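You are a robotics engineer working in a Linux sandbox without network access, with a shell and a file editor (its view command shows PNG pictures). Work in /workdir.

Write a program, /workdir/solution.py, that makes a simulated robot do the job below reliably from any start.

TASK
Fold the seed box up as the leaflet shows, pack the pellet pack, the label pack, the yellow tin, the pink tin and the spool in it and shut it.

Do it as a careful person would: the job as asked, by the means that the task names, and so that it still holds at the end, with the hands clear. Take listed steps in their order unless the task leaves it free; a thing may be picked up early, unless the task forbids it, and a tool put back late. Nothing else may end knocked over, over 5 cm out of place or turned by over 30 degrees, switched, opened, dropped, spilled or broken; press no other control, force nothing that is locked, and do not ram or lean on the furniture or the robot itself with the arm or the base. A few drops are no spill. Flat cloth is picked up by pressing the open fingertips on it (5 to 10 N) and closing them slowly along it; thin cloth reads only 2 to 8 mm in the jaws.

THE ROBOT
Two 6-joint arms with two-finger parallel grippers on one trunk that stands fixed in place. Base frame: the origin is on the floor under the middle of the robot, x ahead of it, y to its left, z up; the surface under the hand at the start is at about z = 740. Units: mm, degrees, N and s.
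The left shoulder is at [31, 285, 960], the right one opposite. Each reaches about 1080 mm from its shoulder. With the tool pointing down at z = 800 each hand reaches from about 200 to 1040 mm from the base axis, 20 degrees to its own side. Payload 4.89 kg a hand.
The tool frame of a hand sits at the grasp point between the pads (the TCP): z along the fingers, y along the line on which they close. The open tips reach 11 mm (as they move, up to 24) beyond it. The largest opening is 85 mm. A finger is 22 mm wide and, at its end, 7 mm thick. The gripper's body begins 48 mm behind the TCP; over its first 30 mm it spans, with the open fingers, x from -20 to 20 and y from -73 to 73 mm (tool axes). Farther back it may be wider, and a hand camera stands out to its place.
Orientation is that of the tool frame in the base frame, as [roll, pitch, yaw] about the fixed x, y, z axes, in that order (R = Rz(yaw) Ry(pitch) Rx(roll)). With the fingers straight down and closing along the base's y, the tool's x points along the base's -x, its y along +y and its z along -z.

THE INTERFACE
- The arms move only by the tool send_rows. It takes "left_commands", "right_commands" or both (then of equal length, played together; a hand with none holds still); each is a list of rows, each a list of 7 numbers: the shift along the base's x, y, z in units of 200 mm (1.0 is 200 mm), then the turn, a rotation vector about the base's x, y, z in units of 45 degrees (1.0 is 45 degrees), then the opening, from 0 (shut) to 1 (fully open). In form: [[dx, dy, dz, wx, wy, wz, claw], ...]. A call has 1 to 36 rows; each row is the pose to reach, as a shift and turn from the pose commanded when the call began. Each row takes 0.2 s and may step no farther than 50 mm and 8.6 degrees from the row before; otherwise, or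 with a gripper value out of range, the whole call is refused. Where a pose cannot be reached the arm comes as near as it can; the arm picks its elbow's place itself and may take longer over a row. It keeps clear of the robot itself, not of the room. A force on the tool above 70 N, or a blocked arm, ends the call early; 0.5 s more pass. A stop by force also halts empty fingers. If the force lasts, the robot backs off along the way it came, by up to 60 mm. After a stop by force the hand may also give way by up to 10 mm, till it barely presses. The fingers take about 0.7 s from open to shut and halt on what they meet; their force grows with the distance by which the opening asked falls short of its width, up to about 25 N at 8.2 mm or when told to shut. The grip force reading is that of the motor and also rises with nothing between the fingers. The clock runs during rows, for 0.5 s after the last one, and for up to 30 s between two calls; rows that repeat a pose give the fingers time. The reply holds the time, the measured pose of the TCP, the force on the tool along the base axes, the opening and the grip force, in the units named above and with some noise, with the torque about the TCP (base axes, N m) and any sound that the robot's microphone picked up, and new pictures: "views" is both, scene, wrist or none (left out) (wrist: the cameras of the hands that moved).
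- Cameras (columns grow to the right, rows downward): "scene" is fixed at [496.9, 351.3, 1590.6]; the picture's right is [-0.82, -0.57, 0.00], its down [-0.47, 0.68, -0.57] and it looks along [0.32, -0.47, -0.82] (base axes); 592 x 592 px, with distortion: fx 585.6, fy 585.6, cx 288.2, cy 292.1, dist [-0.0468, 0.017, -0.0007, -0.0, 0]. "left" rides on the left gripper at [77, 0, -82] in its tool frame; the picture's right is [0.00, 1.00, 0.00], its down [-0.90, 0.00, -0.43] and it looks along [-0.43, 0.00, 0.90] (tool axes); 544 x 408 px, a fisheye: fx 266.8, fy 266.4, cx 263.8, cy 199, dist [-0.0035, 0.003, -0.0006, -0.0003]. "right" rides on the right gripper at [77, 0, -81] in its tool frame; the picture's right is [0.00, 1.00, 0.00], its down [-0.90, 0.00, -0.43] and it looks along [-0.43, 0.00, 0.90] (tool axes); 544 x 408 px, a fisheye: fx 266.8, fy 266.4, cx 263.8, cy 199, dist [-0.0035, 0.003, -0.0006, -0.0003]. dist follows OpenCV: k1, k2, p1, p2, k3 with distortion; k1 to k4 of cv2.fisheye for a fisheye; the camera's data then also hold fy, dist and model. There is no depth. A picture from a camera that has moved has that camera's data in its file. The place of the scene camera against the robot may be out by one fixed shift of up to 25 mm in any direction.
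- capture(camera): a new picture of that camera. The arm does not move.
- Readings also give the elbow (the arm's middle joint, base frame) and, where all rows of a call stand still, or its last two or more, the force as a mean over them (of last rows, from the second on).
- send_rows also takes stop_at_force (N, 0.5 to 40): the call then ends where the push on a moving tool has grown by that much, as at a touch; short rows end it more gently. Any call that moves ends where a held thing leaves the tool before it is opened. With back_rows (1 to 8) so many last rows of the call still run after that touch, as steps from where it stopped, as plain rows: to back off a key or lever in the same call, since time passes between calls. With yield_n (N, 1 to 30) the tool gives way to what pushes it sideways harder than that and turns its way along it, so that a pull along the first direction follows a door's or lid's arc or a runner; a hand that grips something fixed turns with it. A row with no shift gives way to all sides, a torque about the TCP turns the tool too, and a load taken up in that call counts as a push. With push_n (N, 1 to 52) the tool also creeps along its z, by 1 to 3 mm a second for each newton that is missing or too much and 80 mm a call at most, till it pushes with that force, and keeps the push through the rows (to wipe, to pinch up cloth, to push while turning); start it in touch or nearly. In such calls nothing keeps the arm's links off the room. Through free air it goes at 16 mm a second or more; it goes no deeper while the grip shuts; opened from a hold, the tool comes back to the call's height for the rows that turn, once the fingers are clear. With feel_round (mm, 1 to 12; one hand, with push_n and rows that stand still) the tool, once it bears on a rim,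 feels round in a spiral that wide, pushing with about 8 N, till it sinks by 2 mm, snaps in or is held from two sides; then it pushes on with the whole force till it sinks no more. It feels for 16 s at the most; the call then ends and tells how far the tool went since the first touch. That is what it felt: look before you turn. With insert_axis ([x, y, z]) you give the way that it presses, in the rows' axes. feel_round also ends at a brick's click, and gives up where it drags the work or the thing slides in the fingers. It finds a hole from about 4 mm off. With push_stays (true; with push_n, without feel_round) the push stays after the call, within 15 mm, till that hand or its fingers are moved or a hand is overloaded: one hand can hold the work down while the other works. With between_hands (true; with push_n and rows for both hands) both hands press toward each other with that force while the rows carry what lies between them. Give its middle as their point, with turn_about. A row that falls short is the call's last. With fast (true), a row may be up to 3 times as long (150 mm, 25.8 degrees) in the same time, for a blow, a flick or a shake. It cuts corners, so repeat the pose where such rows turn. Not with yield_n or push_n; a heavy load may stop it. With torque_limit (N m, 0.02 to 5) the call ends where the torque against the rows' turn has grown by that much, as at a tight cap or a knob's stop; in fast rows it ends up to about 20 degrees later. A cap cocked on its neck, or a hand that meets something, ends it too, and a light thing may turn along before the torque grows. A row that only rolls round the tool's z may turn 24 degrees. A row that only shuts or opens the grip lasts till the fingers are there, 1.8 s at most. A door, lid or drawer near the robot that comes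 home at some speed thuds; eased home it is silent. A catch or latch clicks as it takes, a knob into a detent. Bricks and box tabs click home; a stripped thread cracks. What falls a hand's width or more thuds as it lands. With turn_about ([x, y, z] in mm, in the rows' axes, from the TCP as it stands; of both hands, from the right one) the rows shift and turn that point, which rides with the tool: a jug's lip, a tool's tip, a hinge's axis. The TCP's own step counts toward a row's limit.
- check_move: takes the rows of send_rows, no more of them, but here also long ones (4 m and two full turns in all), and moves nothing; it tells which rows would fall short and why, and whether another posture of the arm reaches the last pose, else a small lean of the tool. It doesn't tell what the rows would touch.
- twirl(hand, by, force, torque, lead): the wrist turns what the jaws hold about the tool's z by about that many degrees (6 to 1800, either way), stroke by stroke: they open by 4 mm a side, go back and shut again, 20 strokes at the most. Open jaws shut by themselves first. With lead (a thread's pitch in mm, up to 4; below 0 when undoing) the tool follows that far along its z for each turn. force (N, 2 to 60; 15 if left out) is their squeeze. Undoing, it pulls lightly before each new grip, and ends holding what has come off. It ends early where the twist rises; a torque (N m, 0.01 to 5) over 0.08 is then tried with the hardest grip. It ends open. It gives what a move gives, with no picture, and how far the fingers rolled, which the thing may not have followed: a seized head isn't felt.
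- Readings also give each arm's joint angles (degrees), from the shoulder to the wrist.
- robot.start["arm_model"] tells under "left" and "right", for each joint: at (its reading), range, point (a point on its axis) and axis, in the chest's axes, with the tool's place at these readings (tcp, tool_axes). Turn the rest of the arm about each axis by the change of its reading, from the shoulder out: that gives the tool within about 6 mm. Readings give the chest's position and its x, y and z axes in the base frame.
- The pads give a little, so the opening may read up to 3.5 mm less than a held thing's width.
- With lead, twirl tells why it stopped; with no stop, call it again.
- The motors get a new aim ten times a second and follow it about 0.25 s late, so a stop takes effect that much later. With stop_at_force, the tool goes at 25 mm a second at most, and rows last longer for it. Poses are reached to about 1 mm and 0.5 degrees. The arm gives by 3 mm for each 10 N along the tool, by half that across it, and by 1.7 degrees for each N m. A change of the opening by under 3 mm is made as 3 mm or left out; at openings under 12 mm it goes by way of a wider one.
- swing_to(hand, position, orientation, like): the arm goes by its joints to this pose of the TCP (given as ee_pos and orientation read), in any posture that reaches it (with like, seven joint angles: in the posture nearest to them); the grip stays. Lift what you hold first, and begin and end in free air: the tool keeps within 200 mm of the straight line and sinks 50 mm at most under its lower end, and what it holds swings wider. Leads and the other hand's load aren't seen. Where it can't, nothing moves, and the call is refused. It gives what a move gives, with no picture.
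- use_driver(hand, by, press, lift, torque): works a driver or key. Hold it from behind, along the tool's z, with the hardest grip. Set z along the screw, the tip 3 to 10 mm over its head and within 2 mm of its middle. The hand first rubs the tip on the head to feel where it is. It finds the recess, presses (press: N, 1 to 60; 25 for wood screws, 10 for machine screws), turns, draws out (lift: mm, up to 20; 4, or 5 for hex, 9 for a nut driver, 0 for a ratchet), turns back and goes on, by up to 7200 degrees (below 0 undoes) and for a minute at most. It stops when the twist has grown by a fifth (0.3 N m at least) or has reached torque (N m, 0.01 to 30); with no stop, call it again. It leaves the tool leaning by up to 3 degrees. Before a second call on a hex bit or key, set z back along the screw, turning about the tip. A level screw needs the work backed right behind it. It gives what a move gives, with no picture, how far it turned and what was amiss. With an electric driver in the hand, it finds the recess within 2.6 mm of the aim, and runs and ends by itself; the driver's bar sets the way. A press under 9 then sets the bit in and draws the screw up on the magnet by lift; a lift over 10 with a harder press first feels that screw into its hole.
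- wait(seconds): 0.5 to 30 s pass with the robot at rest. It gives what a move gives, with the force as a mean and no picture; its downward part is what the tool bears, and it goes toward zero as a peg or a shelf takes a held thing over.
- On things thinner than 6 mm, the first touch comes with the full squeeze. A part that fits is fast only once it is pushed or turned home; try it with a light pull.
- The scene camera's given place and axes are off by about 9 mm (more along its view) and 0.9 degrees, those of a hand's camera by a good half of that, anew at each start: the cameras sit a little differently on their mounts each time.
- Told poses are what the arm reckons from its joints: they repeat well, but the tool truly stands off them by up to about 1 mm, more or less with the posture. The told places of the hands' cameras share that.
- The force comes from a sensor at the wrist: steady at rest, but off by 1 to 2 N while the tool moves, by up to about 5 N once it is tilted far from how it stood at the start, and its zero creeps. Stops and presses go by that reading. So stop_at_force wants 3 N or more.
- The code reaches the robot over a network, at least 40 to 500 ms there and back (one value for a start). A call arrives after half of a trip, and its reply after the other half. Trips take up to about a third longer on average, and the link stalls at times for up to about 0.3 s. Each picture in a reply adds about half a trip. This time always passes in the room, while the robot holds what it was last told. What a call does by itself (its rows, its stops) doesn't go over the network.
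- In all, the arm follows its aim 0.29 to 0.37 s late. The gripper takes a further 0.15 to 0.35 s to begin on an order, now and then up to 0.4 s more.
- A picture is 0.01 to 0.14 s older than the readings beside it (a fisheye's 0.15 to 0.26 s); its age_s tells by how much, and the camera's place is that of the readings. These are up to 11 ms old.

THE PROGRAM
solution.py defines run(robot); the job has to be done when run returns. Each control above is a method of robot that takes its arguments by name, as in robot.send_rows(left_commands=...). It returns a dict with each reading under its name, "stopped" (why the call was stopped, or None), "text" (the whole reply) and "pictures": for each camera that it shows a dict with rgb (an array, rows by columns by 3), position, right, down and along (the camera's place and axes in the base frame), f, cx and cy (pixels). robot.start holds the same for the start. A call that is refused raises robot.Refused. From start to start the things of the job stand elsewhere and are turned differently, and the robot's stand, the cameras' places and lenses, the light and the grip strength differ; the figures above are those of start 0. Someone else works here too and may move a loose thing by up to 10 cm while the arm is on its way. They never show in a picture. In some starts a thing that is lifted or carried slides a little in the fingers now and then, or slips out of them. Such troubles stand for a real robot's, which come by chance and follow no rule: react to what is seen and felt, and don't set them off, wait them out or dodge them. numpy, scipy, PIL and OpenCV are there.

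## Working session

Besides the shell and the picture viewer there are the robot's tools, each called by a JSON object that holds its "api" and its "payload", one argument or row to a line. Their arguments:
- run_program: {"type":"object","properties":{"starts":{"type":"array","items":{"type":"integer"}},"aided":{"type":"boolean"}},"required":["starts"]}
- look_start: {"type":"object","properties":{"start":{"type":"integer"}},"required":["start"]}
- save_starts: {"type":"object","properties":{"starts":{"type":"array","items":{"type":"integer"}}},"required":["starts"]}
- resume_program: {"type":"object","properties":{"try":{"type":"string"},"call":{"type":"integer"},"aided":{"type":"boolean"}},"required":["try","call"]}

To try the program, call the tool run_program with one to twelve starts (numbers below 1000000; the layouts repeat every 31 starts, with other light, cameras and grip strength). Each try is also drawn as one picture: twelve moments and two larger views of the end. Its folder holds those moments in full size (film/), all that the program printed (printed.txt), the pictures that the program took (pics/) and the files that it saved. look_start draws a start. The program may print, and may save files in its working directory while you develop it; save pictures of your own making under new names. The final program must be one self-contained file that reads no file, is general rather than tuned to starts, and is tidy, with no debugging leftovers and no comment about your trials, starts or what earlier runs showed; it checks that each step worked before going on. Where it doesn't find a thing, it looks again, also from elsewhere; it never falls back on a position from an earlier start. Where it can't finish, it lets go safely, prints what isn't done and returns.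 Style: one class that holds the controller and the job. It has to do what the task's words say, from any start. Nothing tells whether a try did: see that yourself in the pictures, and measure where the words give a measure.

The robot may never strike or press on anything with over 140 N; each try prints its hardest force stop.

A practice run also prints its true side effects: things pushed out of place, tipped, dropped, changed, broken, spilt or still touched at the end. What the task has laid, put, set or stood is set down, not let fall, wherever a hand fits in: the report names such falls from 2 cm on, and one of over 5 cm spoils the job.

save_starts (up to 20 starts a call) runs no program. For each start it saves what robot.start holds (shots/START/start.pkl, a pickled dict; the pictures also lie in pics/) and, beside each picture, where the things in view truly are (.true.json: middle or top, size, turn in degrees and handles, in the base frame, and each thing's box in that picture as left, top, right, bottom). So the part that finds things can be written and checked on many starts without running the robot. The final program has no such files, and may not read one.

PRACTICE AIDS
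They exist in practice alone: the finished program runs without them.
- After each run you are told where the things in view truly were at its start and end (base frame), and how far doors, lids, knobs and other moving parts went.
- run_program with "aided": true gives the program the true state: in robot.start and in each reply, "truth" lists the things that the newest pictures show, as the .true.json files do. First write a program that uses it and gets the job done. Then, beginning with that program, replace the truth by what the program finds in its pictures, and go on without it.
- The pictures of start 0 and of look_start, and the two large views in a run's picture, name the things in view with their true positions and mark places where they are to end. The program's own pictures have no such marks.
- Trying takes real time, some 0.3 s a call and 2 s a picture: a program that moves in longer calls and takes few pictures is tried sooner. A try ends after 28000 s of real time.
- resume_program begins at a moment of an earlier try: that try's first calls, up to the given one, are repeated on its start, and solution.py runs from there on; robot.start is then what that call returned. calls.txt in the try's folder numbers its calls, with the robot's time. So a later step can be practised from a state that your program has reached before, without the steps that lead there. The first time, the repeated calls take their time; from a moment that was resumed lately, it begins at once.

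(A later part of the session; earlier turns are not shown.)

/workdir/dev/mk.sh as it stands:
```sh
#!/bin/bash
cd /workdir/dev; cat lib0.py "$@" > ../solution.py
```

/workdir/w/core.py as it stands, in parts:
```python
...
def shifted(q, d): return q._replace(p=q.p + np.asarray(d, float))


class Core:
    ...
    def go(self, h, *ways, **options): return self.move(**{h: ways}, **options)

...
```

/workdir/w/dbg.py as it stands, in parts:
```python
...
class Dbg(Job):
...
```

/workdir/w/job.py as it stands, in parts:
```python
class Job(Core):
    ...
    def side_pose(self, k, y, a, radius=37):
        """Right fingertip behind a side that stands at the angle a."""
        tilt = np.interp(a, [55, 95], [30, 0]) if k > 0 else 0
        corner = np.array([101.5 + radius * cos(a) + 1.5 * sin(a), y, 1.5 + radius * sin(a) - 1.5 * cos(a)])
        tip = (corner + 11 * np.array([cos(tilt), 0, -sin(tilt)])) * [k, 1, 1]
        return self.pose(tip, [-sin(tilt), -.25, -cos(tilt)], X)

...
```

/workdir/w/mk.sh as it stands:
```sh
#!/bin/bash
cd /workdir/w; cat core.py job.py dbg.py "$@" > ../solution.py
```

{"api": "resume_program", "payload": {
  "try": "022_start9",
  "call": 23,
  "aided": true
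}}

```text
start 9: the program ran to its end; ended at 225 s after 65 calls; force stops 0; side effects: seed box is still touched; seed box roll is still touched; seed box inner is still touched; picture: runs/023_start9/film.png
truly, at the start (base frame, mm): seed box middle [752.0, -245.0, 741.0], turned 173.0 degrees; pellet pack middle [655.0, 28.0, 752.0], turned -159.0 degrees; seed box inside top [752.0, -247.0, 743.0], turned 173.0 degrees; label pack middle [860.0, 242.0, 750.0], turned 96.0 degrees; yellow tin middle [898.0, 75.0, 751.0], turned -42.0 degrees; pink tin middle [952.0, -24.0, 751.0], turned 1.0 degrees; spool middle [638.0, 169.0, 753.0], turned 156.0 degrees; seed box right back ear middle [612.0, -340.0, 741.0], turned to 0.0 degrees (shut 90.0, open 0.0); seed box right side middle [626.0, -229.0, 741.0], turned to 0.0 degrees (shut 90.0, open 0.0); seed box right lid wing middle [608.0, -451.0, 741.0], turned to 0.0 degrees (shut 90.0, open 0.0); seed box back wall middle [738.0, -356.0, 741.0], turned to -0.0 degrees (shut 90.0, open 0.0); seed box right front ear middle [640.0, -117.0, 741.0], turned to -0.0 degrees (shut 90.0, open 0.0); seed box lid middle [724.0, -462.0, 741.0], turned to 0.0 degrees (shut 90.0, open 0.0); seed box front wall middle [766.0, -134.0, 741.0], turned to -0.0 degrees (shut 90.0, open 0.0); seed box lid flap middle [712.0, -564.0, 741.0], turned to 0.0 degrees (shut 90.0, open 0.0); seed box wall top middle [770.0, -105.0, 741.0], turned to -0.0 degrees (shut 90.0, open 0.0)
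truly, at the end (base frame, mm): seed box middle [667.0, -282.0, 741.0], turned 172.0 degrees; pellet pack middle [655.0, 28.0, 752.0], turned -159.0 degrees; seed box inside top [667.0, -284.0, 743.0], turned 172.0 degrees; label pack middle [860.0, 242.0, 750.0], turned 96.0 degrees; yellow tin middle [898.0, 75.0, 751.0], turned -42.0 degrees; pink tin middle [952.0, -24.0, 751.0], turned 1.0 degrees; spool middle [638.0, 169.0, 753.0], turned 156.0 degrees; seed box right front ear middle [593.0, -211.0, 767.0], turned to 140.8 degrees (shut 90.0, open 0.0); seed box wall top middle [678.0, -201.0, 792.0], turned to 93.8 degrees (shut 90.0, open 0.0); seed box inner wall middle [674.0, -229.0, 792.0], turned to -4.8 degrees (shut 90.0, open 0.0); seed box back wall middle [652.0, -394.0, 742.0], turned to 0.1 degrees (shut 90.0, open 0.0); seed box front wall middle [679.0, -197.0, 767.0], turned to 90.6 degrees (shut 90.0, open 0.0); seed box right back ear middle [578.0, -369.0, 767.0], turned to 60.1 degrees (shut 90.0, open 0.0); seed box right side middle [566.0, -269.0, 767.0], turned to 89.6 degrees (shut 90.0, open 0.0); seed box left back ear middle [731.0, -390.0, 767.0], turned to 58.3 degrees (shut 90.0, open 0.0); seed box left side middle [768.0, -296.0, 767.0], turned to 89.7 degrees (shut 90.0, open 0.0)
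truly, parts that move: seed box right back ear turns from 90 (shut) to 0 (open) degrees: 0 at the start, 0 to 114.7 on the way, 60.1 at the end; seed box right side turns from 90 (shut) to 0 (open) degrees: 0 at the start, 0 to 127.7 on the way, 89.6 at the end; seed box right lid wing turns from 90 (shut) to 0 (open) degrees: 0 at the start, 0 to 0.1 on the way, 0.1 at the end; seed box back wall turns from 90 (shut) to 0 (open) degrees: -0 at the start, -0.1 to 0.1 on the way, 0.1 at the end; seed box right front ear turns from 90 (shut) to 0 (open) degrees: -0 at the start, -0 to 141.5 on the way, 140.8 at the end; seed box lid turns from 90 (shut) to 0 (open) degrees: 0 at the start, 0 to 0 on the way, -0 at the end; seed box front wall turns from 90 (shut) to 0 (open) degrees: -0 at the start, -0 to 96.9 on the way, 90.6 at the end; seed box lid flap turns from 90 (shut) to 0 (open) degrees: 0 at the start, 0 to 0 on the way, 0 at the end
 -1.9] g0.0
     FW=47 LBE=58 LS=69 RBE=60 RFE=66 RS=65 WT=47 ('box', [668.0, -283.0, 741.0], 173.0, 0)
     FW=47 LBE=58 LS=69 RBE=60 RFE=67 RS=65 WT=52 ('box', [668.0, -283.0, 741.0], 173.0, 0)
#76 (-125, 70, 37, 25) t=200 | L [  55.4 -141.6   61.7] e[ 0.4  0.2 -0.5] F[-0.2 -0.5 -0.3] g36.7
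     FW=61 IW=1 LBE=58 LS=68 RBE=60 RFE=76 RS=65 WT=63 ('box', [667.0, -283.0, 741.0], 173.0, 0)
#77 (-100, 76, 37, 25) t=202 | L [  55.2 -116.3   67.9] e[ 0.2  0.4 -0.3] F[-0.4 -1.2 -0.5] g36.7
     FW=76 IW=1 LBE=58 LS=68 RBE=60 RFE=95 RS=65 WT=65 ('box', [667.0, -283.0, 741.0], 173.0, 0)
#78 (-78, 73, 37, 25) t=204 | L [ 54.8 -94.7  65.5] e[-0.2 -0.1  0.3] F[ 0.1 -2.1  0.6] g36.7
     FW=89 IW=2 LBE=58 LS=72 RBE=60 RFE=118 RS=69 WT=66 ('box', [667.0, -283.0, 741.0], 173.0, 0)
#79 (-62, 66, 37, 25) t=206 | L [ 54.9 -79.   59.8] e[-0.2 -0.3  1.5] F[ 1.3 -2.2  4.4] g37.2
     FW=97 IW=3 LBE=58 LS=77 RBE=60 RFE=133 RS=76 WT=67 ('box', [667.0, -283.0, 741.0], 173.0, 0)
#80 (-53, 56, 37, 22) t=207 | L [ 54.9 -70.1  55.1] e[-0.  -0.2  5.8] F[ 2.1 -3.4 11.8] g37.9
     FW=97 IW=5 LBE=58 LS=78 RBE=60 RFE=135 RS=77 WT=68 ('box', [667.0, -283.0, 741.0], 173.0, 0)
#81 (-52, 46, 37, 15) t=209 | L [ 54.7 -67.9  55.9] e[-0.3  1.5 14.2] F[ 3.6  0.4 25.3] g40.1
     FW=96 IW=7 LBE=58 LS=80 RBE=60 RFE=137 RS=79 WT=70 ('box', [667.0, -283.0, 741.0], 173.0, 0)
#82 (-54, 36, 35, 8) t=212 | L [ 54.6 -65.7  56.3] e[-0.2  4.8 22.2] F[ 4.6  5.6 38.9] g38.4
     FW=95 IW=7 LBE=58 LS=81 RBE=60 RFE=138 RS=80 WT=72 ('box', [667.0, -283.0, 741.0], 173.0, 0)
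#83 (-60, 27, 28, 3) t=213 | L [ 54.4 -65.7  56.6] e[-0.4  7.1 29.3] F[ 5.1  7.4 48.3] g36.7
     FW=95 IW=7 LBE=58 LS=82 RBE=60 RFE=140 RS=82 WT=74 ('box', [667.0, -283.0, 741.0], 173.0, 0)
#84 (-68, 21, 20, 0) t=215 | L [ 54.8 -66.8  57.8] e[ 0.1  9.8 36.3] F[ 8.1 12.4 59.5] g25.7
     FW=92 IW=-5 LBE=58 LS=89 RBE=60 RFE=142 RS=89 WT=93 ('box', [667.0, -283.0, 741.0], 173.0, 0)
#85 (-74, 19, 14, 0) t=217 | L [ 54.2 -74.5  55.2] e[-0.4  5.8 36.1] F[ 8.8  7.6 64.1] g15.6
     FW=91 IW=-5 LBE=58 LS=89 RBE=60 RFE=141 RS=89 WT=93 ('box', [667.0, -283.0, 741.0], 172.0, 0)
#86 (-79, 19, 9, 0) t=218 | L [ 54.2 -74.1  56.1] e[-0.4  8.8 37. ] F[ 8.4 11.2 64.7] g7.7
     FW=91 IW=-5 LBE=58 LS=90 RBE=60 RFE=141 RS=90 WT=94 ('box', [667.0, -283.0, 741.0], 172.0, 0)
#87 (-83, 19, 0, 0) t=225 | L [ 54.1 -75.4  55.8] e[-0.5  7.  36.6] F[ 8.6  9.1 64.8] g7.7
     FW=91 IW=-5 LBE=58 LS=90 RBE=60 RFE=141 RS=90 WT=94 ('box', [667.0, -283.0, 741.0], 172.0, 0)
```

```bash
cd /workdir; head -32 runs/023_start9/printed.txt | cut -c1-170
```

```text
state loaded
     LS=75 RS=74 ('box', [666.0, -280.0, 741.0], 179.0, 0)
     LFE=66 LS=74 RBE=60 RS=73 ('box', [666.0, -280.0, 741.0], 179.0, 0)
     LBE=58 LFE=66 LS=74 RBE=60 RFE=59 RS=72 ('box', [666.0, -280.0, 741.0], 179.0, 0)
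#62 hold t=161 | R [ -10.1 -116.     7.9] e[-3.4  0.3 13.7] F[ 0.  -1.3 32.1] g0.0
#64 under t=166 | L [  95.9 -168.4  -20.1] e[-0.1  0.1 -0.6] F[ 2.3 -0.4  0.2] g0.0
     IW=9 LBE=58 LFE=67 LS=74 RFE=67 RS=72 WT=111 ('box', [664.0, -279.0, 742.0], 177.0, 0)
#65 hooked t=172 | L [  82.9 -132.8   35.5] e[-1.  -0.9  0.5] F[-0.2 -4.6  0.3] g0.0
     IW=1 LBE=58 LFE=66 LS=74 RFE=59 RS=72 WT=59 ('box', [664.0, -279.0, 742.0], 177.0, 0)
#70 hold t=182 | R [ 9.8 30.7  7.9] e[-2.5  0.6 10.5] F[ 1.7 -0.1 27.2] g0.0
#72 under t=186 | L [  97.5 -118.4  -21.3] e[ 1.6  0.5 -1.7] F[ 5.9 -1.6 -0.1] g0.0
     FW=93 LBE=58 LS=69 RBE=60 RFE=110 RS=65 WT=46 ('box', [668.0, -283.0, 741.0], 173.0, 0)
#73 hooked t=192 | L [  84.2 -101.5   36.8] e[ 0.2 -2.5 -1.9] F[ 2.2 -5.7 -1.9] g0.0
     FW=47 LBE=58 LS=69 RBE=60 RFE=66 RS=65 WT=47 ('box', [668.0, -283.0, 741.0], 173.0, 0)
     FW=47 LBE=58 LS=69 RBE=60 RFE=67 RS=65 WT=52 ('box', [668.0, -283.0, 741.0], 173.0, 0)
#76 (-125, 70, 37, 25) t=200 | L [  55.4 -141.6   61.7] e[ 0.4  0.2 -0.5] F[-0.2 -0.5 -0.3] g36.7
     FW=61 IW=1 LBE=58 LS=68 RBE=60 RFE=76 RS=65 WT=63 ('box', [667.0, -283.0, 741.0], 173.0, 0)
#77 (-100, 76, 37, 25) t=202 | L [  55.2 -116.3   67.9] e[ 0.2  0.4 -0.3] F[-0.4 -1.2 -0.5] g36.7
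     FW=76 IW=1 LBE=58 LS=68 RBE=60 RFE=95 RS=65 WT=65 ('box', [667.0, -283.0, 741.0], 173.0, 0)
#78 (-78, 73, 37, 25) t=204 | L [ 54.8 -94.7  65.5] e[-0.2 -0.1  0.3] F[ 0.1 -2.1  0.6] g36.7
     FW=89 IW=2 LBE=58 LS=72 RBE=60 RFE=118 RS=69 WT=66 ('box', [667.0, -283.0, 741.0], 173.0, 0)
#79 (-62, 66, 37, 25) t=206 | L [ 54.9 -79.   59.8] e[-0.2 -0.3  1.5] F[ 1.3 -2.2  4.4] g37.2
     FW=97 IW=3 LBE=58 LS=77 RBE=60 RFE=133 RS=76 WT=67 ('box', [667.0, -283.0, 741.0], 173.0, 0)
#80 (-53, 56, 37, 22) t=207 | L [ 54.9 -70.1  55.1] e[-0.  -0.2  5.8] F[ 2.1 -3.4 11.8] g37.9
     FW=97 IW=5 LBE=58 LS=78 RBE=60 RFE=135 RS=77 WT=68 ('box', [667.0, -283.0, 741.0], 173.0, 0)
#81 (-52, 46, 37, 15) t=209 | L [ 54.7 -67.9  55.9] e[-0.3  1.5 14.2] F[ 3.6  0.4 25.3] g40.1
     FW=96 IW=7 LBE=58 LS=80 RBE=60 RFE=137 RS=79 WT=70 ('box', [667.0, -283.0, 741.0], 173.0, 0)
#82 (-54, 36, 35, 8) t=212 | L [ 54.6 -65.7  56.3] e[-0.2  4.8 22.2] F[ 4.6  5.6 38.9] g38.4
     FW=95 IW=7 LBE=58 LS=81 RBE=60 RFE=138 RS=80 WT=72 ('box', [667.0, -283.0, 741.0], 173.0, 0)
#83 (-60, 27, 28, 3) t=213 | L [ 54.4 -65.7  56.6] e[-0.4  7.1 29.3] F[ 5.1  7.4 48.3] g36.7
     FW=95 IW=7 LBE=58 LS=82 RBE=60 RFE=140 RS=82 WT=74 ('box', [667.0, -283.0, 741.0], 173.0, 0)
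#84 (-68, 21, 20, 0) t=215 | L [ 54.8 -66.8  57.8] e[ 0.1  9.8 36.3] F[ 8.1 12.4 59.5] g25.7
```

```bash
cd /workdir; cut -c1-150 runs/009_start9/printed.txt | tail -32; echo; cut -c1-150 runs/010_start9/printed.txt | tail -30
```

```text
       RS=69 ('box', [757.0, -245.0, 741.0], 174.0, 0)
   M 238
#9 a90 t=58 | R tip[113.8  49.9  36.7] e[ 0.7 -0.   0.5] 0.2d F[ 4.6 -0.4  0.5] g0.0
       RS=90 ('box', [757.0, -245.0, 741.0], 174.0, 0)
   M 163
#10 rel t=60 | R tip[156.7  50.2  10.7] e[0.1 0.3 0.1] 0.1d F[-0.2 -0.5  0.5] g0.0
       RS=46 ('box', [757.0, -245.0, 741.0], 174.0, 0)
#11 a83 t=63 | R tip[119.4  50.3  36.1] e[0.3 0.4 0.3] 0.2d F[3.1 0.5 0.9] g0.0
       RS=84 ('box', [757.0, -245.0, 741.0], 174.0, 0)
   M 158
#12 a120 t=66 | R tip[95.9 50.1 33.9] e[ 2.   0.2 -0.3] 0.4d F[ 5.  -0.7  0.2] g0.0
       RS=119 ('box', [757.0, -245.0, 741.0], 174.0, 0)
   M 169
#13 rel t=69 | R tip[138.3  50.2  29.4] e[-0.1  0.2  0.1] 0.1d F[ 0.2 -0.1 -0.2] g0.0
       RS=63 ('box', [757.0, -245.0, 741.0], 174.0, 0)
#14 a106 t=71 | R tip[103.   50.3  37. ] e[ 0.7  0.3 -0.4] 0.3d F[ 3.6 -0.7 -0.8] g0.0
       RS=107 ('box', [757.0, -245.0, 741.0], 174.0, 0)
   M 126
#15 a150 t=74 | R tip[82.7 50.2 23.4] e[3.1 0.2 2.6] 0.6d F[15.1  1.  10.6] g0.0
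       RBE=-24 RFE=-24 RS=145 ('box', [757.0, -245.0, 741.0], 174.0, 0)
   M 654
#16 rel t=77 | R tip[113.5  50.3  36.2] e[ 0.5  0.3 -0. ] 0.2d F[ 0.9  0.2 -0.3] g0.0
       RBE=-9 RFE=-9 RS=91 ('box', [757.0, -245.0, 741.0], 174.0, 0)
#17 a131 t=79 | R tip[88.  50.2 30. ] e[ 0.4  0.3 -0. ] 0.2d F[ 4.1 -0.8  0.9] g0.0
       RBE=-9 RFE=-9 RS=132 ('box', [757.0, -245.0, 741.0], 174.0, 0)
   M 147
#18 a172 t=82 | R tip[76.7 50.4 14.6] e[2.6 0.4 7.3] 0.2d F[17.8  2.1 22.7] g0.0
       RBE=-78 RFE=-78 RS=161 ('box', [757.0, -245.0, 741.0], 174.0, 0)
   M 1052
#19 rel t=85 | R tip[99.3 49.9 36.8] e[ 0.6 -0.1  0.5] 0.2d F[ 0.8 -0.5  0.3] g0.0
       RBE=-39 RFE=-39 RS=112 ('box', [757.0, -245.0, 741.0], 174.0, 0)
       RBE=-39 RFE=-39 RS=112 ('box', [757.0, -245.0, 741.0], 174.0, 0)

       RS=21 ('box', [757.0, -245.0, 741.0], 174.0, 0)
90 0 90.2 0.0 -> 45.7 0.0 [3.7 0.1 0.9]
90 0 90.2 0.0 -> 48.4 0.0 [ 4.4 -0.4 -0.5]
90 3 90.4 0.0 -> 52.4 0.0 [4.3 0.9 0.2] [4.4 1.1 0.2] [4.1 1.2 0.1] [3.9 1.2 0.1]
120 0 120.3 0.0 -> 62.3 0.0 [ 5.2 -0.4 -0.1]
120 0 120.7 0.0 -> 66.0 0.0 [ 4.3 -0.2  0.5]
120 3 120.8 0.0 -> 71.4 0.0 [ 4.5 -1.1  0.7] [ 4.5 -1.   0.6] [ 4.2 -0.6  0.6] [ 4.  -0.4  0.6]
130 0 130.3 0.0 -> 74.1 0.0 [ 4.2 -0.9  0.9]
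140 0 137.8 -6.1 -> 77.7 -0.8 [8.3 1.4 4. ]
150 0 144.4 -20.7 -> 81.6 -7.7 [13.7  1.8 11.6]
150 2 145.3 -24.0 -> 87.4 -13.1 [12.   0.1  9.7] [9.4 0.4 7.4] [8.4 0.7 7.1]
160 0 152.1 -45.6 -> 89.3 -27.2 [17.4  1.7 17. ]
       RBE=-27 RFE=-27 RS=89 ('box', [758.0, -246.0, 741.0], 174.0, 0)
```

```bash
cd /workdir/w; sed -n 23,40p ../runs/023_start9/calls.txt | tr '\n' ';'; cat > t.py <<'E'
def run(robot):
    s=Dbg(robot); s.quiet=True
    at=lambda a: s.side_pose(1,45,a)
    s.go('right',shifted(at(50),100*Z),at(50))
    for i,w in enumerate([0,0,0,0,0,0,2,0,4]):
        s.go('right',*map(at,np.linspace(60,136,10)),rest=3,views='wrist' if i in(0,8) else None)
        for _ in range(w): s.reply=robot.wait(seconds=30)
        print(i,w,end='')
        s.go('right',*map(at,np.linspace(136,50,10)),views='wrist')
E
./mk.sh t.py
```

```text
23 58.1 s send_rows;24 61.7 s send_rows;25 63.5 s send_rows;26 65.5 s send_rows;27 66.9 s send_rows;28 70.1 s send_rows;29 72.3 s send_rows;30 78.3 s send_rows;31 80.5 s send_rows;32 85.3 s send_rows;33 87.6 s send_rows;34 89.2 s send_rows;35 89.4 s capture;36 91.1 s send_rows;37 92.5 s send_rows;38 94.8 s send_rows;39 100.0 s send_rows;40 102.8 s send_rows;
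```

{"api": "resume_program", "payload": {
  "try": "022_start9",
  "call": 21,
  "aided": true
}}

```text
start 9: the program ran to its end; ended at 299 s after 25 calls; force stops 0; side effects: seed box is still touched; picture: runs/024_start9/film.png
truly, at the start (base frame, mm): seed box middle [752.0, -245.0, 741.0], turned 173.0 degrees; pellet pack middle [655.0, 28.0, 752.0], turned -159.0 degrees; seed box inside top [752.0, -247.0, 743.0], turned 173.0 degrees; label pack middle [860.0, 242.0, 750.0], turned 96.0 degrees; yellow tin middle [898.0, 75.0, 751.0], turned -42.0 degrees; pink tin middle [952.0, -24.0, 751.0], turned 1.0 degrees; spool middle [638.0, 169.0, 753.0], turned 156.0 degrees; seed box right back ear middle [612.0, -340.0, 741.0], turned to 0.0 degrees (shut 90.0, open 0.0); seed box right side middle [626.0, -229.0, 741.0], turned to 0.0 degrees (shut 90.0, open 0.0); seed box right lid wing middle [608.0, -451.0, 741.0], turned to 0.0 degrees (shut 90.0, open 0.0); seed box back wall middle [738.0, -356.0, 741.0], turned to -0.0 degrees (shut 90.0, open 0.0); seed box right front ear middle [640.0, -117.0, 741.0], turned to -0.0 degrees (shut 90.0, open 0.0); seed box lid middle [724.0, -462.0, 741.0], turned to 0.0 degrees (shut 90.0, open 0.0); seed box front wall middle [766.0, -134.0, 741.0], turned to -0.0 degrees (shut 90.0, open 0.0); seed box lid flap middle [712.0, -564.0, 741.0], turned to 0.0 degrees (shut 90.0, open 0.0); seed box wall top middle [770.0, -105.0, 741.0], turned to -0.0 degrees (shut 90.0, open 0.0)
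truly, at the end (base frame, mm): seed box middle [666.0, -280.0, 741.0], turned 180.0 degrees; pellet pack middle [655.0, 28.0, 752.0], turned -159.0 degrees; seed box inside top [666.0, -282.0, 743.0], turned 180.0 degrees; label pack middle [860.0, 242.0, 750.0], turned 96.0 degrees; yellow tin middle [898.0, 75.0, 751.0], turned -42.0 degrees; pink tin middle [952.0, -24.0, 751.0], turned 1.0 degrees; spool middle [638.0, 169.0, 753.0], turned 156.0 degrees; seed box right side middle [560.0, -280.0, 767.0], turned to 79.6 degrees (shut 90.0, open 0.0); seed box right back ear middle [559.0, -391.0, 766.0], turned to -0.9 degrees (shut 90.0, open 0.0); seed box front wall middle [666.0, -168.0, 741.0], turned to -0.0 degrees (shut 90.0, open 0.0); seed box wall top middle [666.0, -139.0, 742.0], turned to 0.1 degrees (shut 90.0, open 0.0); seed box right front ear middle [560.0, -167.0, 767.0], turned to -0.9 degrees (shut 90.0, open 0.0); seed box inner wall middle [666.0, -110.0, 742.0], turned to -0.0 degrees (shut 90.0, open 0.0); seed box left side middle [793.0, -280.0, 742.0], turned to 0.0 degrees (shut 90.0, open 0.0); seed box back wall middle [665.0, -392.0, 741.0], turned to 0.0 degrees (shut 90.0, open 0.0); seed box left front ear middle [793.0, -168.0, 742.0], turned to 0.0 degrees (shut 90.0, open 0.0)
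truly, parts that move: seed box right back ear turns from 90 (shut) to 0 (open) degrees: 0 at the start, -0.9 to 0 on the way, -0.9 at the end; seed box right side turns from 90 (shut) to 0 (open) degrees: 0 at the start, 0 to 134.7 on the way, 79.6 at the end; seed box right lid wing turns from 90 (shut) to 0 (open) degrees: 0 at the start, 0 to 0.1 on the way, 0.1 at the end; seed box back wall turns from 90 (shut) to 0 (open) degrees: -0 at the start, -0 to -0 on the way, 0 at the end; seed box right front ear turns from 90 (shut) to 0 (open) degrees: -0 at the start, -0.9 to -0 on the way, -0.9 at the end; seed box lid turns from 90 (shut) to 0 (open) degrees: 0 at the start, 0 to 0 on the way, 0 at the end; seed box front wall turns from 90 (shut) to 0 (open) degrees: -0 at the start, -0 to -0 on the way, -0 at the end; seed box lid flap turns from 90 (shut) to 0 (open) degrees: 0 at the start, 0 to 0 on the way, 0 at the end
state loaded
     RS=134 ('box', [665.0, -280.0, 741.0], 179.0, 0)
0 0     RS=77 ('box', [665.0, -280.0, 741.0], 179.0, 0)
1 0     RFE=-0 RS=78 ('box', [666.0, -280.0, 741.0], 179.0, 0)
2 0     RFE=-0 RS=79 ('box', [666.0, -280.0, 741.0], 179.0, 0)
3 0     RBE=-0 RFE=-0 RS=79 ('box', [666.0, -280.0, 741.0], 179.0, 0)
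4 0     RBE=-1 RFE=-1 RS=80 ('box', [666.0, -280.0, 741.0], 180.0, 0)
5 0     RBE=-1 RFE=-1 RS=80 ('box', [666.0, -280.0, 741.0], 180.0, 0)
6 2     RBE=-1 RFE=-1 RS=80 ('box', [666.0, -280.0, 741.0], 180.0, 0)
7 0     RBE=-1 RFE=-1 RS=80 ('box', [666.0, -280.0, 741.0], 180.0, 0)
     RBE=-1 RFE=-1 RS=133 ('box', [666.0, -280.0, 741.0], 180.0, 0)
8 4     RBE=-1 RFE=-1 RS=80 ('box', [666.0, -280.0, 741.0], 180.0, 0)
```

```bash
cd /workdir; ls; ls w w/st dev; cat w/core.py
```

```text
dev
leaf.png
m0.png
m1.png
pics
runs
shots
solution.py
start0
w
dev:
cam.py
e1.py
e2.py
e3.py
e4.py
e5.py
kin.py
lay.py
lg.sh
lib0.py
mk.sh
o1.py
ops.py

w:
core.py
dbg.py
job.py
mk.sh
st
t.py

w/st:
10.6_12541_9244.pkl
10.8_12463_9196.pkl
100.0_11760_13144.pkl
100.8_11861_13710.pkl
101.7_11754_13014.pkl
102.5_11861_13567.pkl
102.8_11760_14879.pkl
104.2_11861_13450.pkl
104.7_11759_14776.pkl
105.1_11862_12095.pkl
105.9_11861_13355.pkl
106.5_11760_12007.pkl
107.2_11760_11792.pkl
107.6_11861_13284.pkl
108.2_11862_12519.pkl
109.2_11861_13245.pkl
110.9_11862_9338.pkl
111.7_11760_11529.pkl
113.7_11759_11959.pkl
114.5_11760_12297.pkl
116.3_11862_10407.pkl
116.7_11759_12266.pkl
117.3_11760_8773.pkl
119.2_11760_9016.pkl
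119.3_11862_10678.pkl
12.2_13717_10422.pkl
12.4_13639_10368.pkl
121.0_13080_10677.pkl
122.5_11760_10240.pkl
122.6_14081_10678.pkl
125.3_11760_10399.pkl
125.7_11759_10430.pkl
127.2_12975_10398.pkl
128.3_14078_11140.pkl
128.7_11759_10520.pkl
128.8_13980_10399.pkl
13.9_13712_9910.pkl
130.1_14080_11089.pkl
130.5_12975_10515.pkl
131.5_14079_11088.pkl
132.1_13984_10517.pkl
133.6_13978_11057.pkl
135.6_13978_11003.pkl
136.3_11574_11087.pkl
136.9_13977_11056.pkl
137.0_13979_11001.pkl
138.4_13978_11002.pkl
138.9_13977_11004.pkl
14.6_12806_9376.pkl
140.3_13978_11002.pkl
141.7_11599_11087.pkl
143.2_11290_11002.pkl
145.1_11477_11002.pkl
145.7_13162_11087.pkl
148.4_11931_11002.pkl
149.3_11957_11091.pkl
151.5_11554_11002.pkl
152.1_13054_11003.pkl
153.6_13054_11422.pkl
155.4_13095_11002.pkl
156.2_13052_12742.pkl
158.2_11576_11002.pkl
158.4_13052_12691.pkl
159.8_13053_12687.pkl
16.4_12756_9331.pkl
160.1_11869_11002.pkl
161.2_13053_12686.pkl
162.3_12483_11009.pkl
163.2_11755_9718.pkl
163.9_11571_12686.pkl
164.5_12623_11009.pkl
165.7_11864_12686.pkl
166.7_11755_10391.pkl
166.8_12412_11007.pkl
168.5_12334_11007.pkl
169.5_11755_9712.pkl
17.8_12694_9315.pkl
170.2_12231_11006.pkl
171.5_12295_12707.pkl
171.8_12004_11006.pkl
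173.0_11755_10388.pkl
174.8_13131_12706.pkl
176.1_13131_13123.pkl
178.7_13134_11028.pkl
180.7_13134_10982.pkl
182.1_13134_10980.pkl
184.3_11142_10980.pkl
186.1_11395_10980.pkl
19.4_13860_10488.pkl
19.9_11910_9921.pkl
191.9_12026_10972.pkl
195.1_12716_10971.pkl
197.4_13537_10971.pkl
199.7_13214_10971.pkl
201.7_12996_10971.pkl
203.6_12736_10971.pkl
205.5_12502_10969.pkl
207.2_12348_10969.pkl
209.3_12314_10968.pkl
21.1_13855_9990.pkl
21.9_11859_9922.pkl
211.6_12274_10968.pkl
213.1_12264_10968.pkl
214.6_12282_10968.pkl
216.9_12342_10968.pkl
218.4_12345_10968.pkl
224.6_12357_10969.pkl
23.4_11856_9923.pkl
24.8_11855_9923.pkl
27.3_11805_9993.pkl
27.8_11855_9107.pkl
29.2_11756_9995.pkl
298.7_11755_9712.pkl
30.9_11755_9995.pkl
32.2_11755_9996.pkl
34.6_11855_10486.pkl
35.2_11755_8996.pkl
37.4_11855_9862.pkl
4.1_14077_10336.pkl
42.0_11756_10395.pkl
42.2_11855_10491.pkl
44.9_11756_9758.pkl
45.0_11855_9863.pkl
47.5_11855_10681.pkl
49.1_11857_10678.pkl
49.7_11756_10393.pkl
50.5_11857_10677.pkl
52.7_11756_9770.pkl
54.1_11858_13576.pkl
55.2_11756_10569.pkl
55.9_11858_13524.pkl
56.8_11756_9721.pkl
56.8_11757_10569.pkl
57.9_11859_13447.pkl
58.1_11758_10568.pkl
59.2_11859_13446.pkl
6.0_14025_10284.pkl
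60.2_11756_10397.pkl
61.7_11759_13476.pkl
61.7_11759_13478.pkl
62.4_11858_13644.pkl
63.1_11756_9717.pkl
63.5_11759_13421.pkl
63.5_11759_13425.pkl
65.5_11760_13354.pkl
65.5_11760_13356.pkl
65.5_11859_13021.pkl
66.6_11756_10397.pkl
66.9_11759_13351.pkl
66.9_11759_13353.pkl
69.4_11756_9721.pkl
70.1_11759_13541.pkl
70.1_11759_13543.pkl
71.5_11859_12475.pkl
72.3_11759_12925.pkl
72.9_11756_10395.pkl
74.6_11860_12911.pkl
75.7_11756_9717.pkl
78.3_11760_12376.pkl
78.3_11760_12378.pkl
79.2_11756_10396.pkl
79.4_11860_12468.pkl
80.5_11760_12808.pkl
80.5_11760_12809.pkl
81.6_11861_12900.pkl
82.0_11756_9718.pkl
83.2_11861_13891.pkl
84.8_11860_13875.pkl
85.3_11761_12369.pkl
85.5_11756_10392.pkl
86.2_11860_13875.pkl
87.6_11761_12806.pkl
87.6_11761_12816.pkl
88.4_11860_14303.pkl
89.1_11861_14310.pkl
89.2_11761_13799.pkl
89.2_11761_13800.pkl
89.3_11756_9707.pkl
90.7_11861_14313.pkl
90.8_11760_13799.pkl
91.1_11760_13810.pkl
92.2_11760_13799.pkl
92.4_11861_14279.pkl
92.5_11760_13810.pkl
92.8_11756_10394.pkl
93.8_11819_13234.pkl
94.0_11861_14201.pkl
94.8_11760_14439.pkl
95.3_11760_14190.pkl
95.6_11756_9722.pkl
95.7_11861_14104.pkl
96.9_11824_14961.pkl
97.4_11861_13976.pkl
99.0_11756_10389.pkl
99.1_11861_13848.pkl
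99.7_11824_12114.pkl
import numpy as np
from collections import namedtuple
from scipy.spatial.transform import Rotation

Pose = namedtuple('Pose', 'p R g')      # TCP, tool axes, opening in mm
HANDS = ('left', 'right')
ARM_FOOT = {'left': np.array([60., 420., 0.]), 'right': np.array([60., -420., 0.])}
X, Y, Z = np.eye(3)
CARD = 3.0


def sin(a): return np.sin(np.radians(a))
def cos(a): return np.cos(np.radians(a))
def azimuth(v): return np.degrees(np.arctan2(v[1], v[0]))
def wrap(a): return (a + 180) % 360 - 180
def unit(v): return np.asarray(v, float) / np.linalg.norm(v)
def turn(v): return Rotation.from_rotvec(np.asarray(v, float), degrees=True).as_matrix()
def turn_of(R): return Rotation.from_matrix(R).as_rotvec(degrees=True)


def frame(z, x):
    z = unit(z)
    x = unit(np.asarray(x, float) - z * (z @ x))
    return np.c_[x, np.cross(z, x), z]


def overreach(g):
    return np.interp(g, [0, 20, 30, 40, 50, 60, 70, 78, 85], [24.1, 24, 23.4, 22.4, 21, 19, 16.3, 13.6, 10.9])


def tip_of(q): return q.p + q.R[:, 2] * overreach(q.g)
def shifted(q, d): return q._replace(p=q.p + np.asarray(d, float))


class Core:
    def __init__(self, robot):
        self.robot, self.reply = robot, robot.start
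        self.aim = {h: self.measured(h) for h in HANDS}
        self.zero = {h: np.zeros(3) for h in HANDS}
        self.origin, self.axes = np.array([0, 0, 740.]), np.eye(3)

    def measured(self, h):
        r = self.reply
        R = Rotation.from_euler('xyz', r[h + '_orientation'], degrees=True).as_matrix()
        return Pose(np.array(r[h + '_ee_pos'], float), R, float(np.clip(r[h + '_gripper_width'], 0, 85)))

    def raw_force(self, h):
        return np.array(self.reply.get(h + '_mean force') or self.reply[h + '_ft_force'], float)

    def tare(self, h): self.zero[h] = self.raw_force(h)
    def force(self, h): return self.axes.T @ (self.raw_force(h) - self.zero[h])
    def world(self, p): return self.origin + self.axes @ np.asarray(p, float)
    def local(self, p): return self.axes.T @ (np.asarray(p, float) - self.origin)
    def tip(self, h): return self.local(tip_of(self.measured(h)))

    def pose(self, tip, z=-Z, x=X, g=0):
        R = self.axes @ frame(z, x)
        return Pose(self.world(tip) - R[:, 2] * overreach(g), R, g)

    def rows_between(self, h, a, b, step, swing):
        def split(q):
            axis = np.cross(-Z, q.R[:, 2])
            n = np.linalg.norm(axis)
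            lean = axis / (n + 1e-9) * np.degrees(np.arctan2(n, -q.R[2, 2]))
            home = 180 + azimuth(q.p - ARM_FOOT[h])
            return np.r_[lean, home + wrap(azimuth(turn(-lean) @ q.R[:, 0]) - home)]
        w = turn_of(b.R @ a.R.T)
        if np.linalg.norm(w) < 60:
            angle, at = np.linalg.norm(w), lambda t: turn(w * t) @ a.R
        else:
            u, v = split(a), split(b)
            angle = np.linalg.norm((v - u)[:3]) + abs((v - u)[3])
            def at(t):
                m = u + (v - u) * t
                return turn(m[:3]) @ frame(-Z, [cos(m[3]), sin(m[3]), 0])
        n = int(np.ceil(max(np.linalg.norm(b.p - a.p) / step, angle / swing, 1)))
        return [Pose(a.p + (b.p - a.p) * t, at(t), b.g) for t in np.arange(1, n + 1) / n]

    def move(self, step=42, swing=8, rest=0, views=None, left=(), right=(), **options):
        rows = {}
        for h, ways in (('left', left), ('right', right)):
            if len(ways):
                ends = [self.aim[h], *ways]
                rows[h] = [q for a, b in zip(ends, ways) for q in self.rows_between(h, a, b, step, swing)]
        n = max(map(len, rows.values())) + rest
        for r in rows.values():
            r += [r[-1]] * (n - len(r))
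        for i in range(0, n, 36):
            args = dict(options)
            for h, r in rows.items():
                a = self.aim[h]
                args[h + '_commands'] = [np.r_[(q.p - a.p) / 200, turn_of(q.R @ a.R.T) / 45, q.g / 85].tolist()
                                         for q in r[i:i + 36]]
            if views and i + 36 >= n:
                args['views'] = views
            self.reply = self.robot.send_rows(**args)
            self.sent(rows)
            short = 'short by' in self.reply['text']
            for h, r in rows.items():
                last = r[min(i + 35, n - 1)]
                self.aim[h] = self.measured(h)._replace(g=last.g) if short or self.reply['stopped'] else last
            if short or self.reply['stopped'] and 'stop_at_force' not in options:
                raise RuntimeError('the arm was stopped: ' + (self.reply['stopped'] or 'out of reach'))
            if self.reply['stopped']:
                return True
        return False

    def sent(self, rows): pass

    def go(self, h, *ways, **options): return self.move(**{h: ways}, **options)

    def nudge(self, h, d, **options):
        return self.go(h, shifted(self.aim[h], self.axes @ np.asarray(d, float)), **options)

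    def press(self, h, want, tolerance=2.5, mask=(1, 1, 1)):
        for _ in range(5):
            miss = (np.asarray(want) - self.force(h)) * mask
            if np.linalg.norm(miss) < tolerance:
                return
            self.nudge(h, -miss * [.38, .38, .48], step=4, rest=2)

    def rise(self, h, height=130):
        now = self.measured(h)._replace(g=self.aim[h].g)
        self.go(h, shifted(now, 2 * Z), shifted(now, max(2, height - self.tip(h)[2]) * Z))
```

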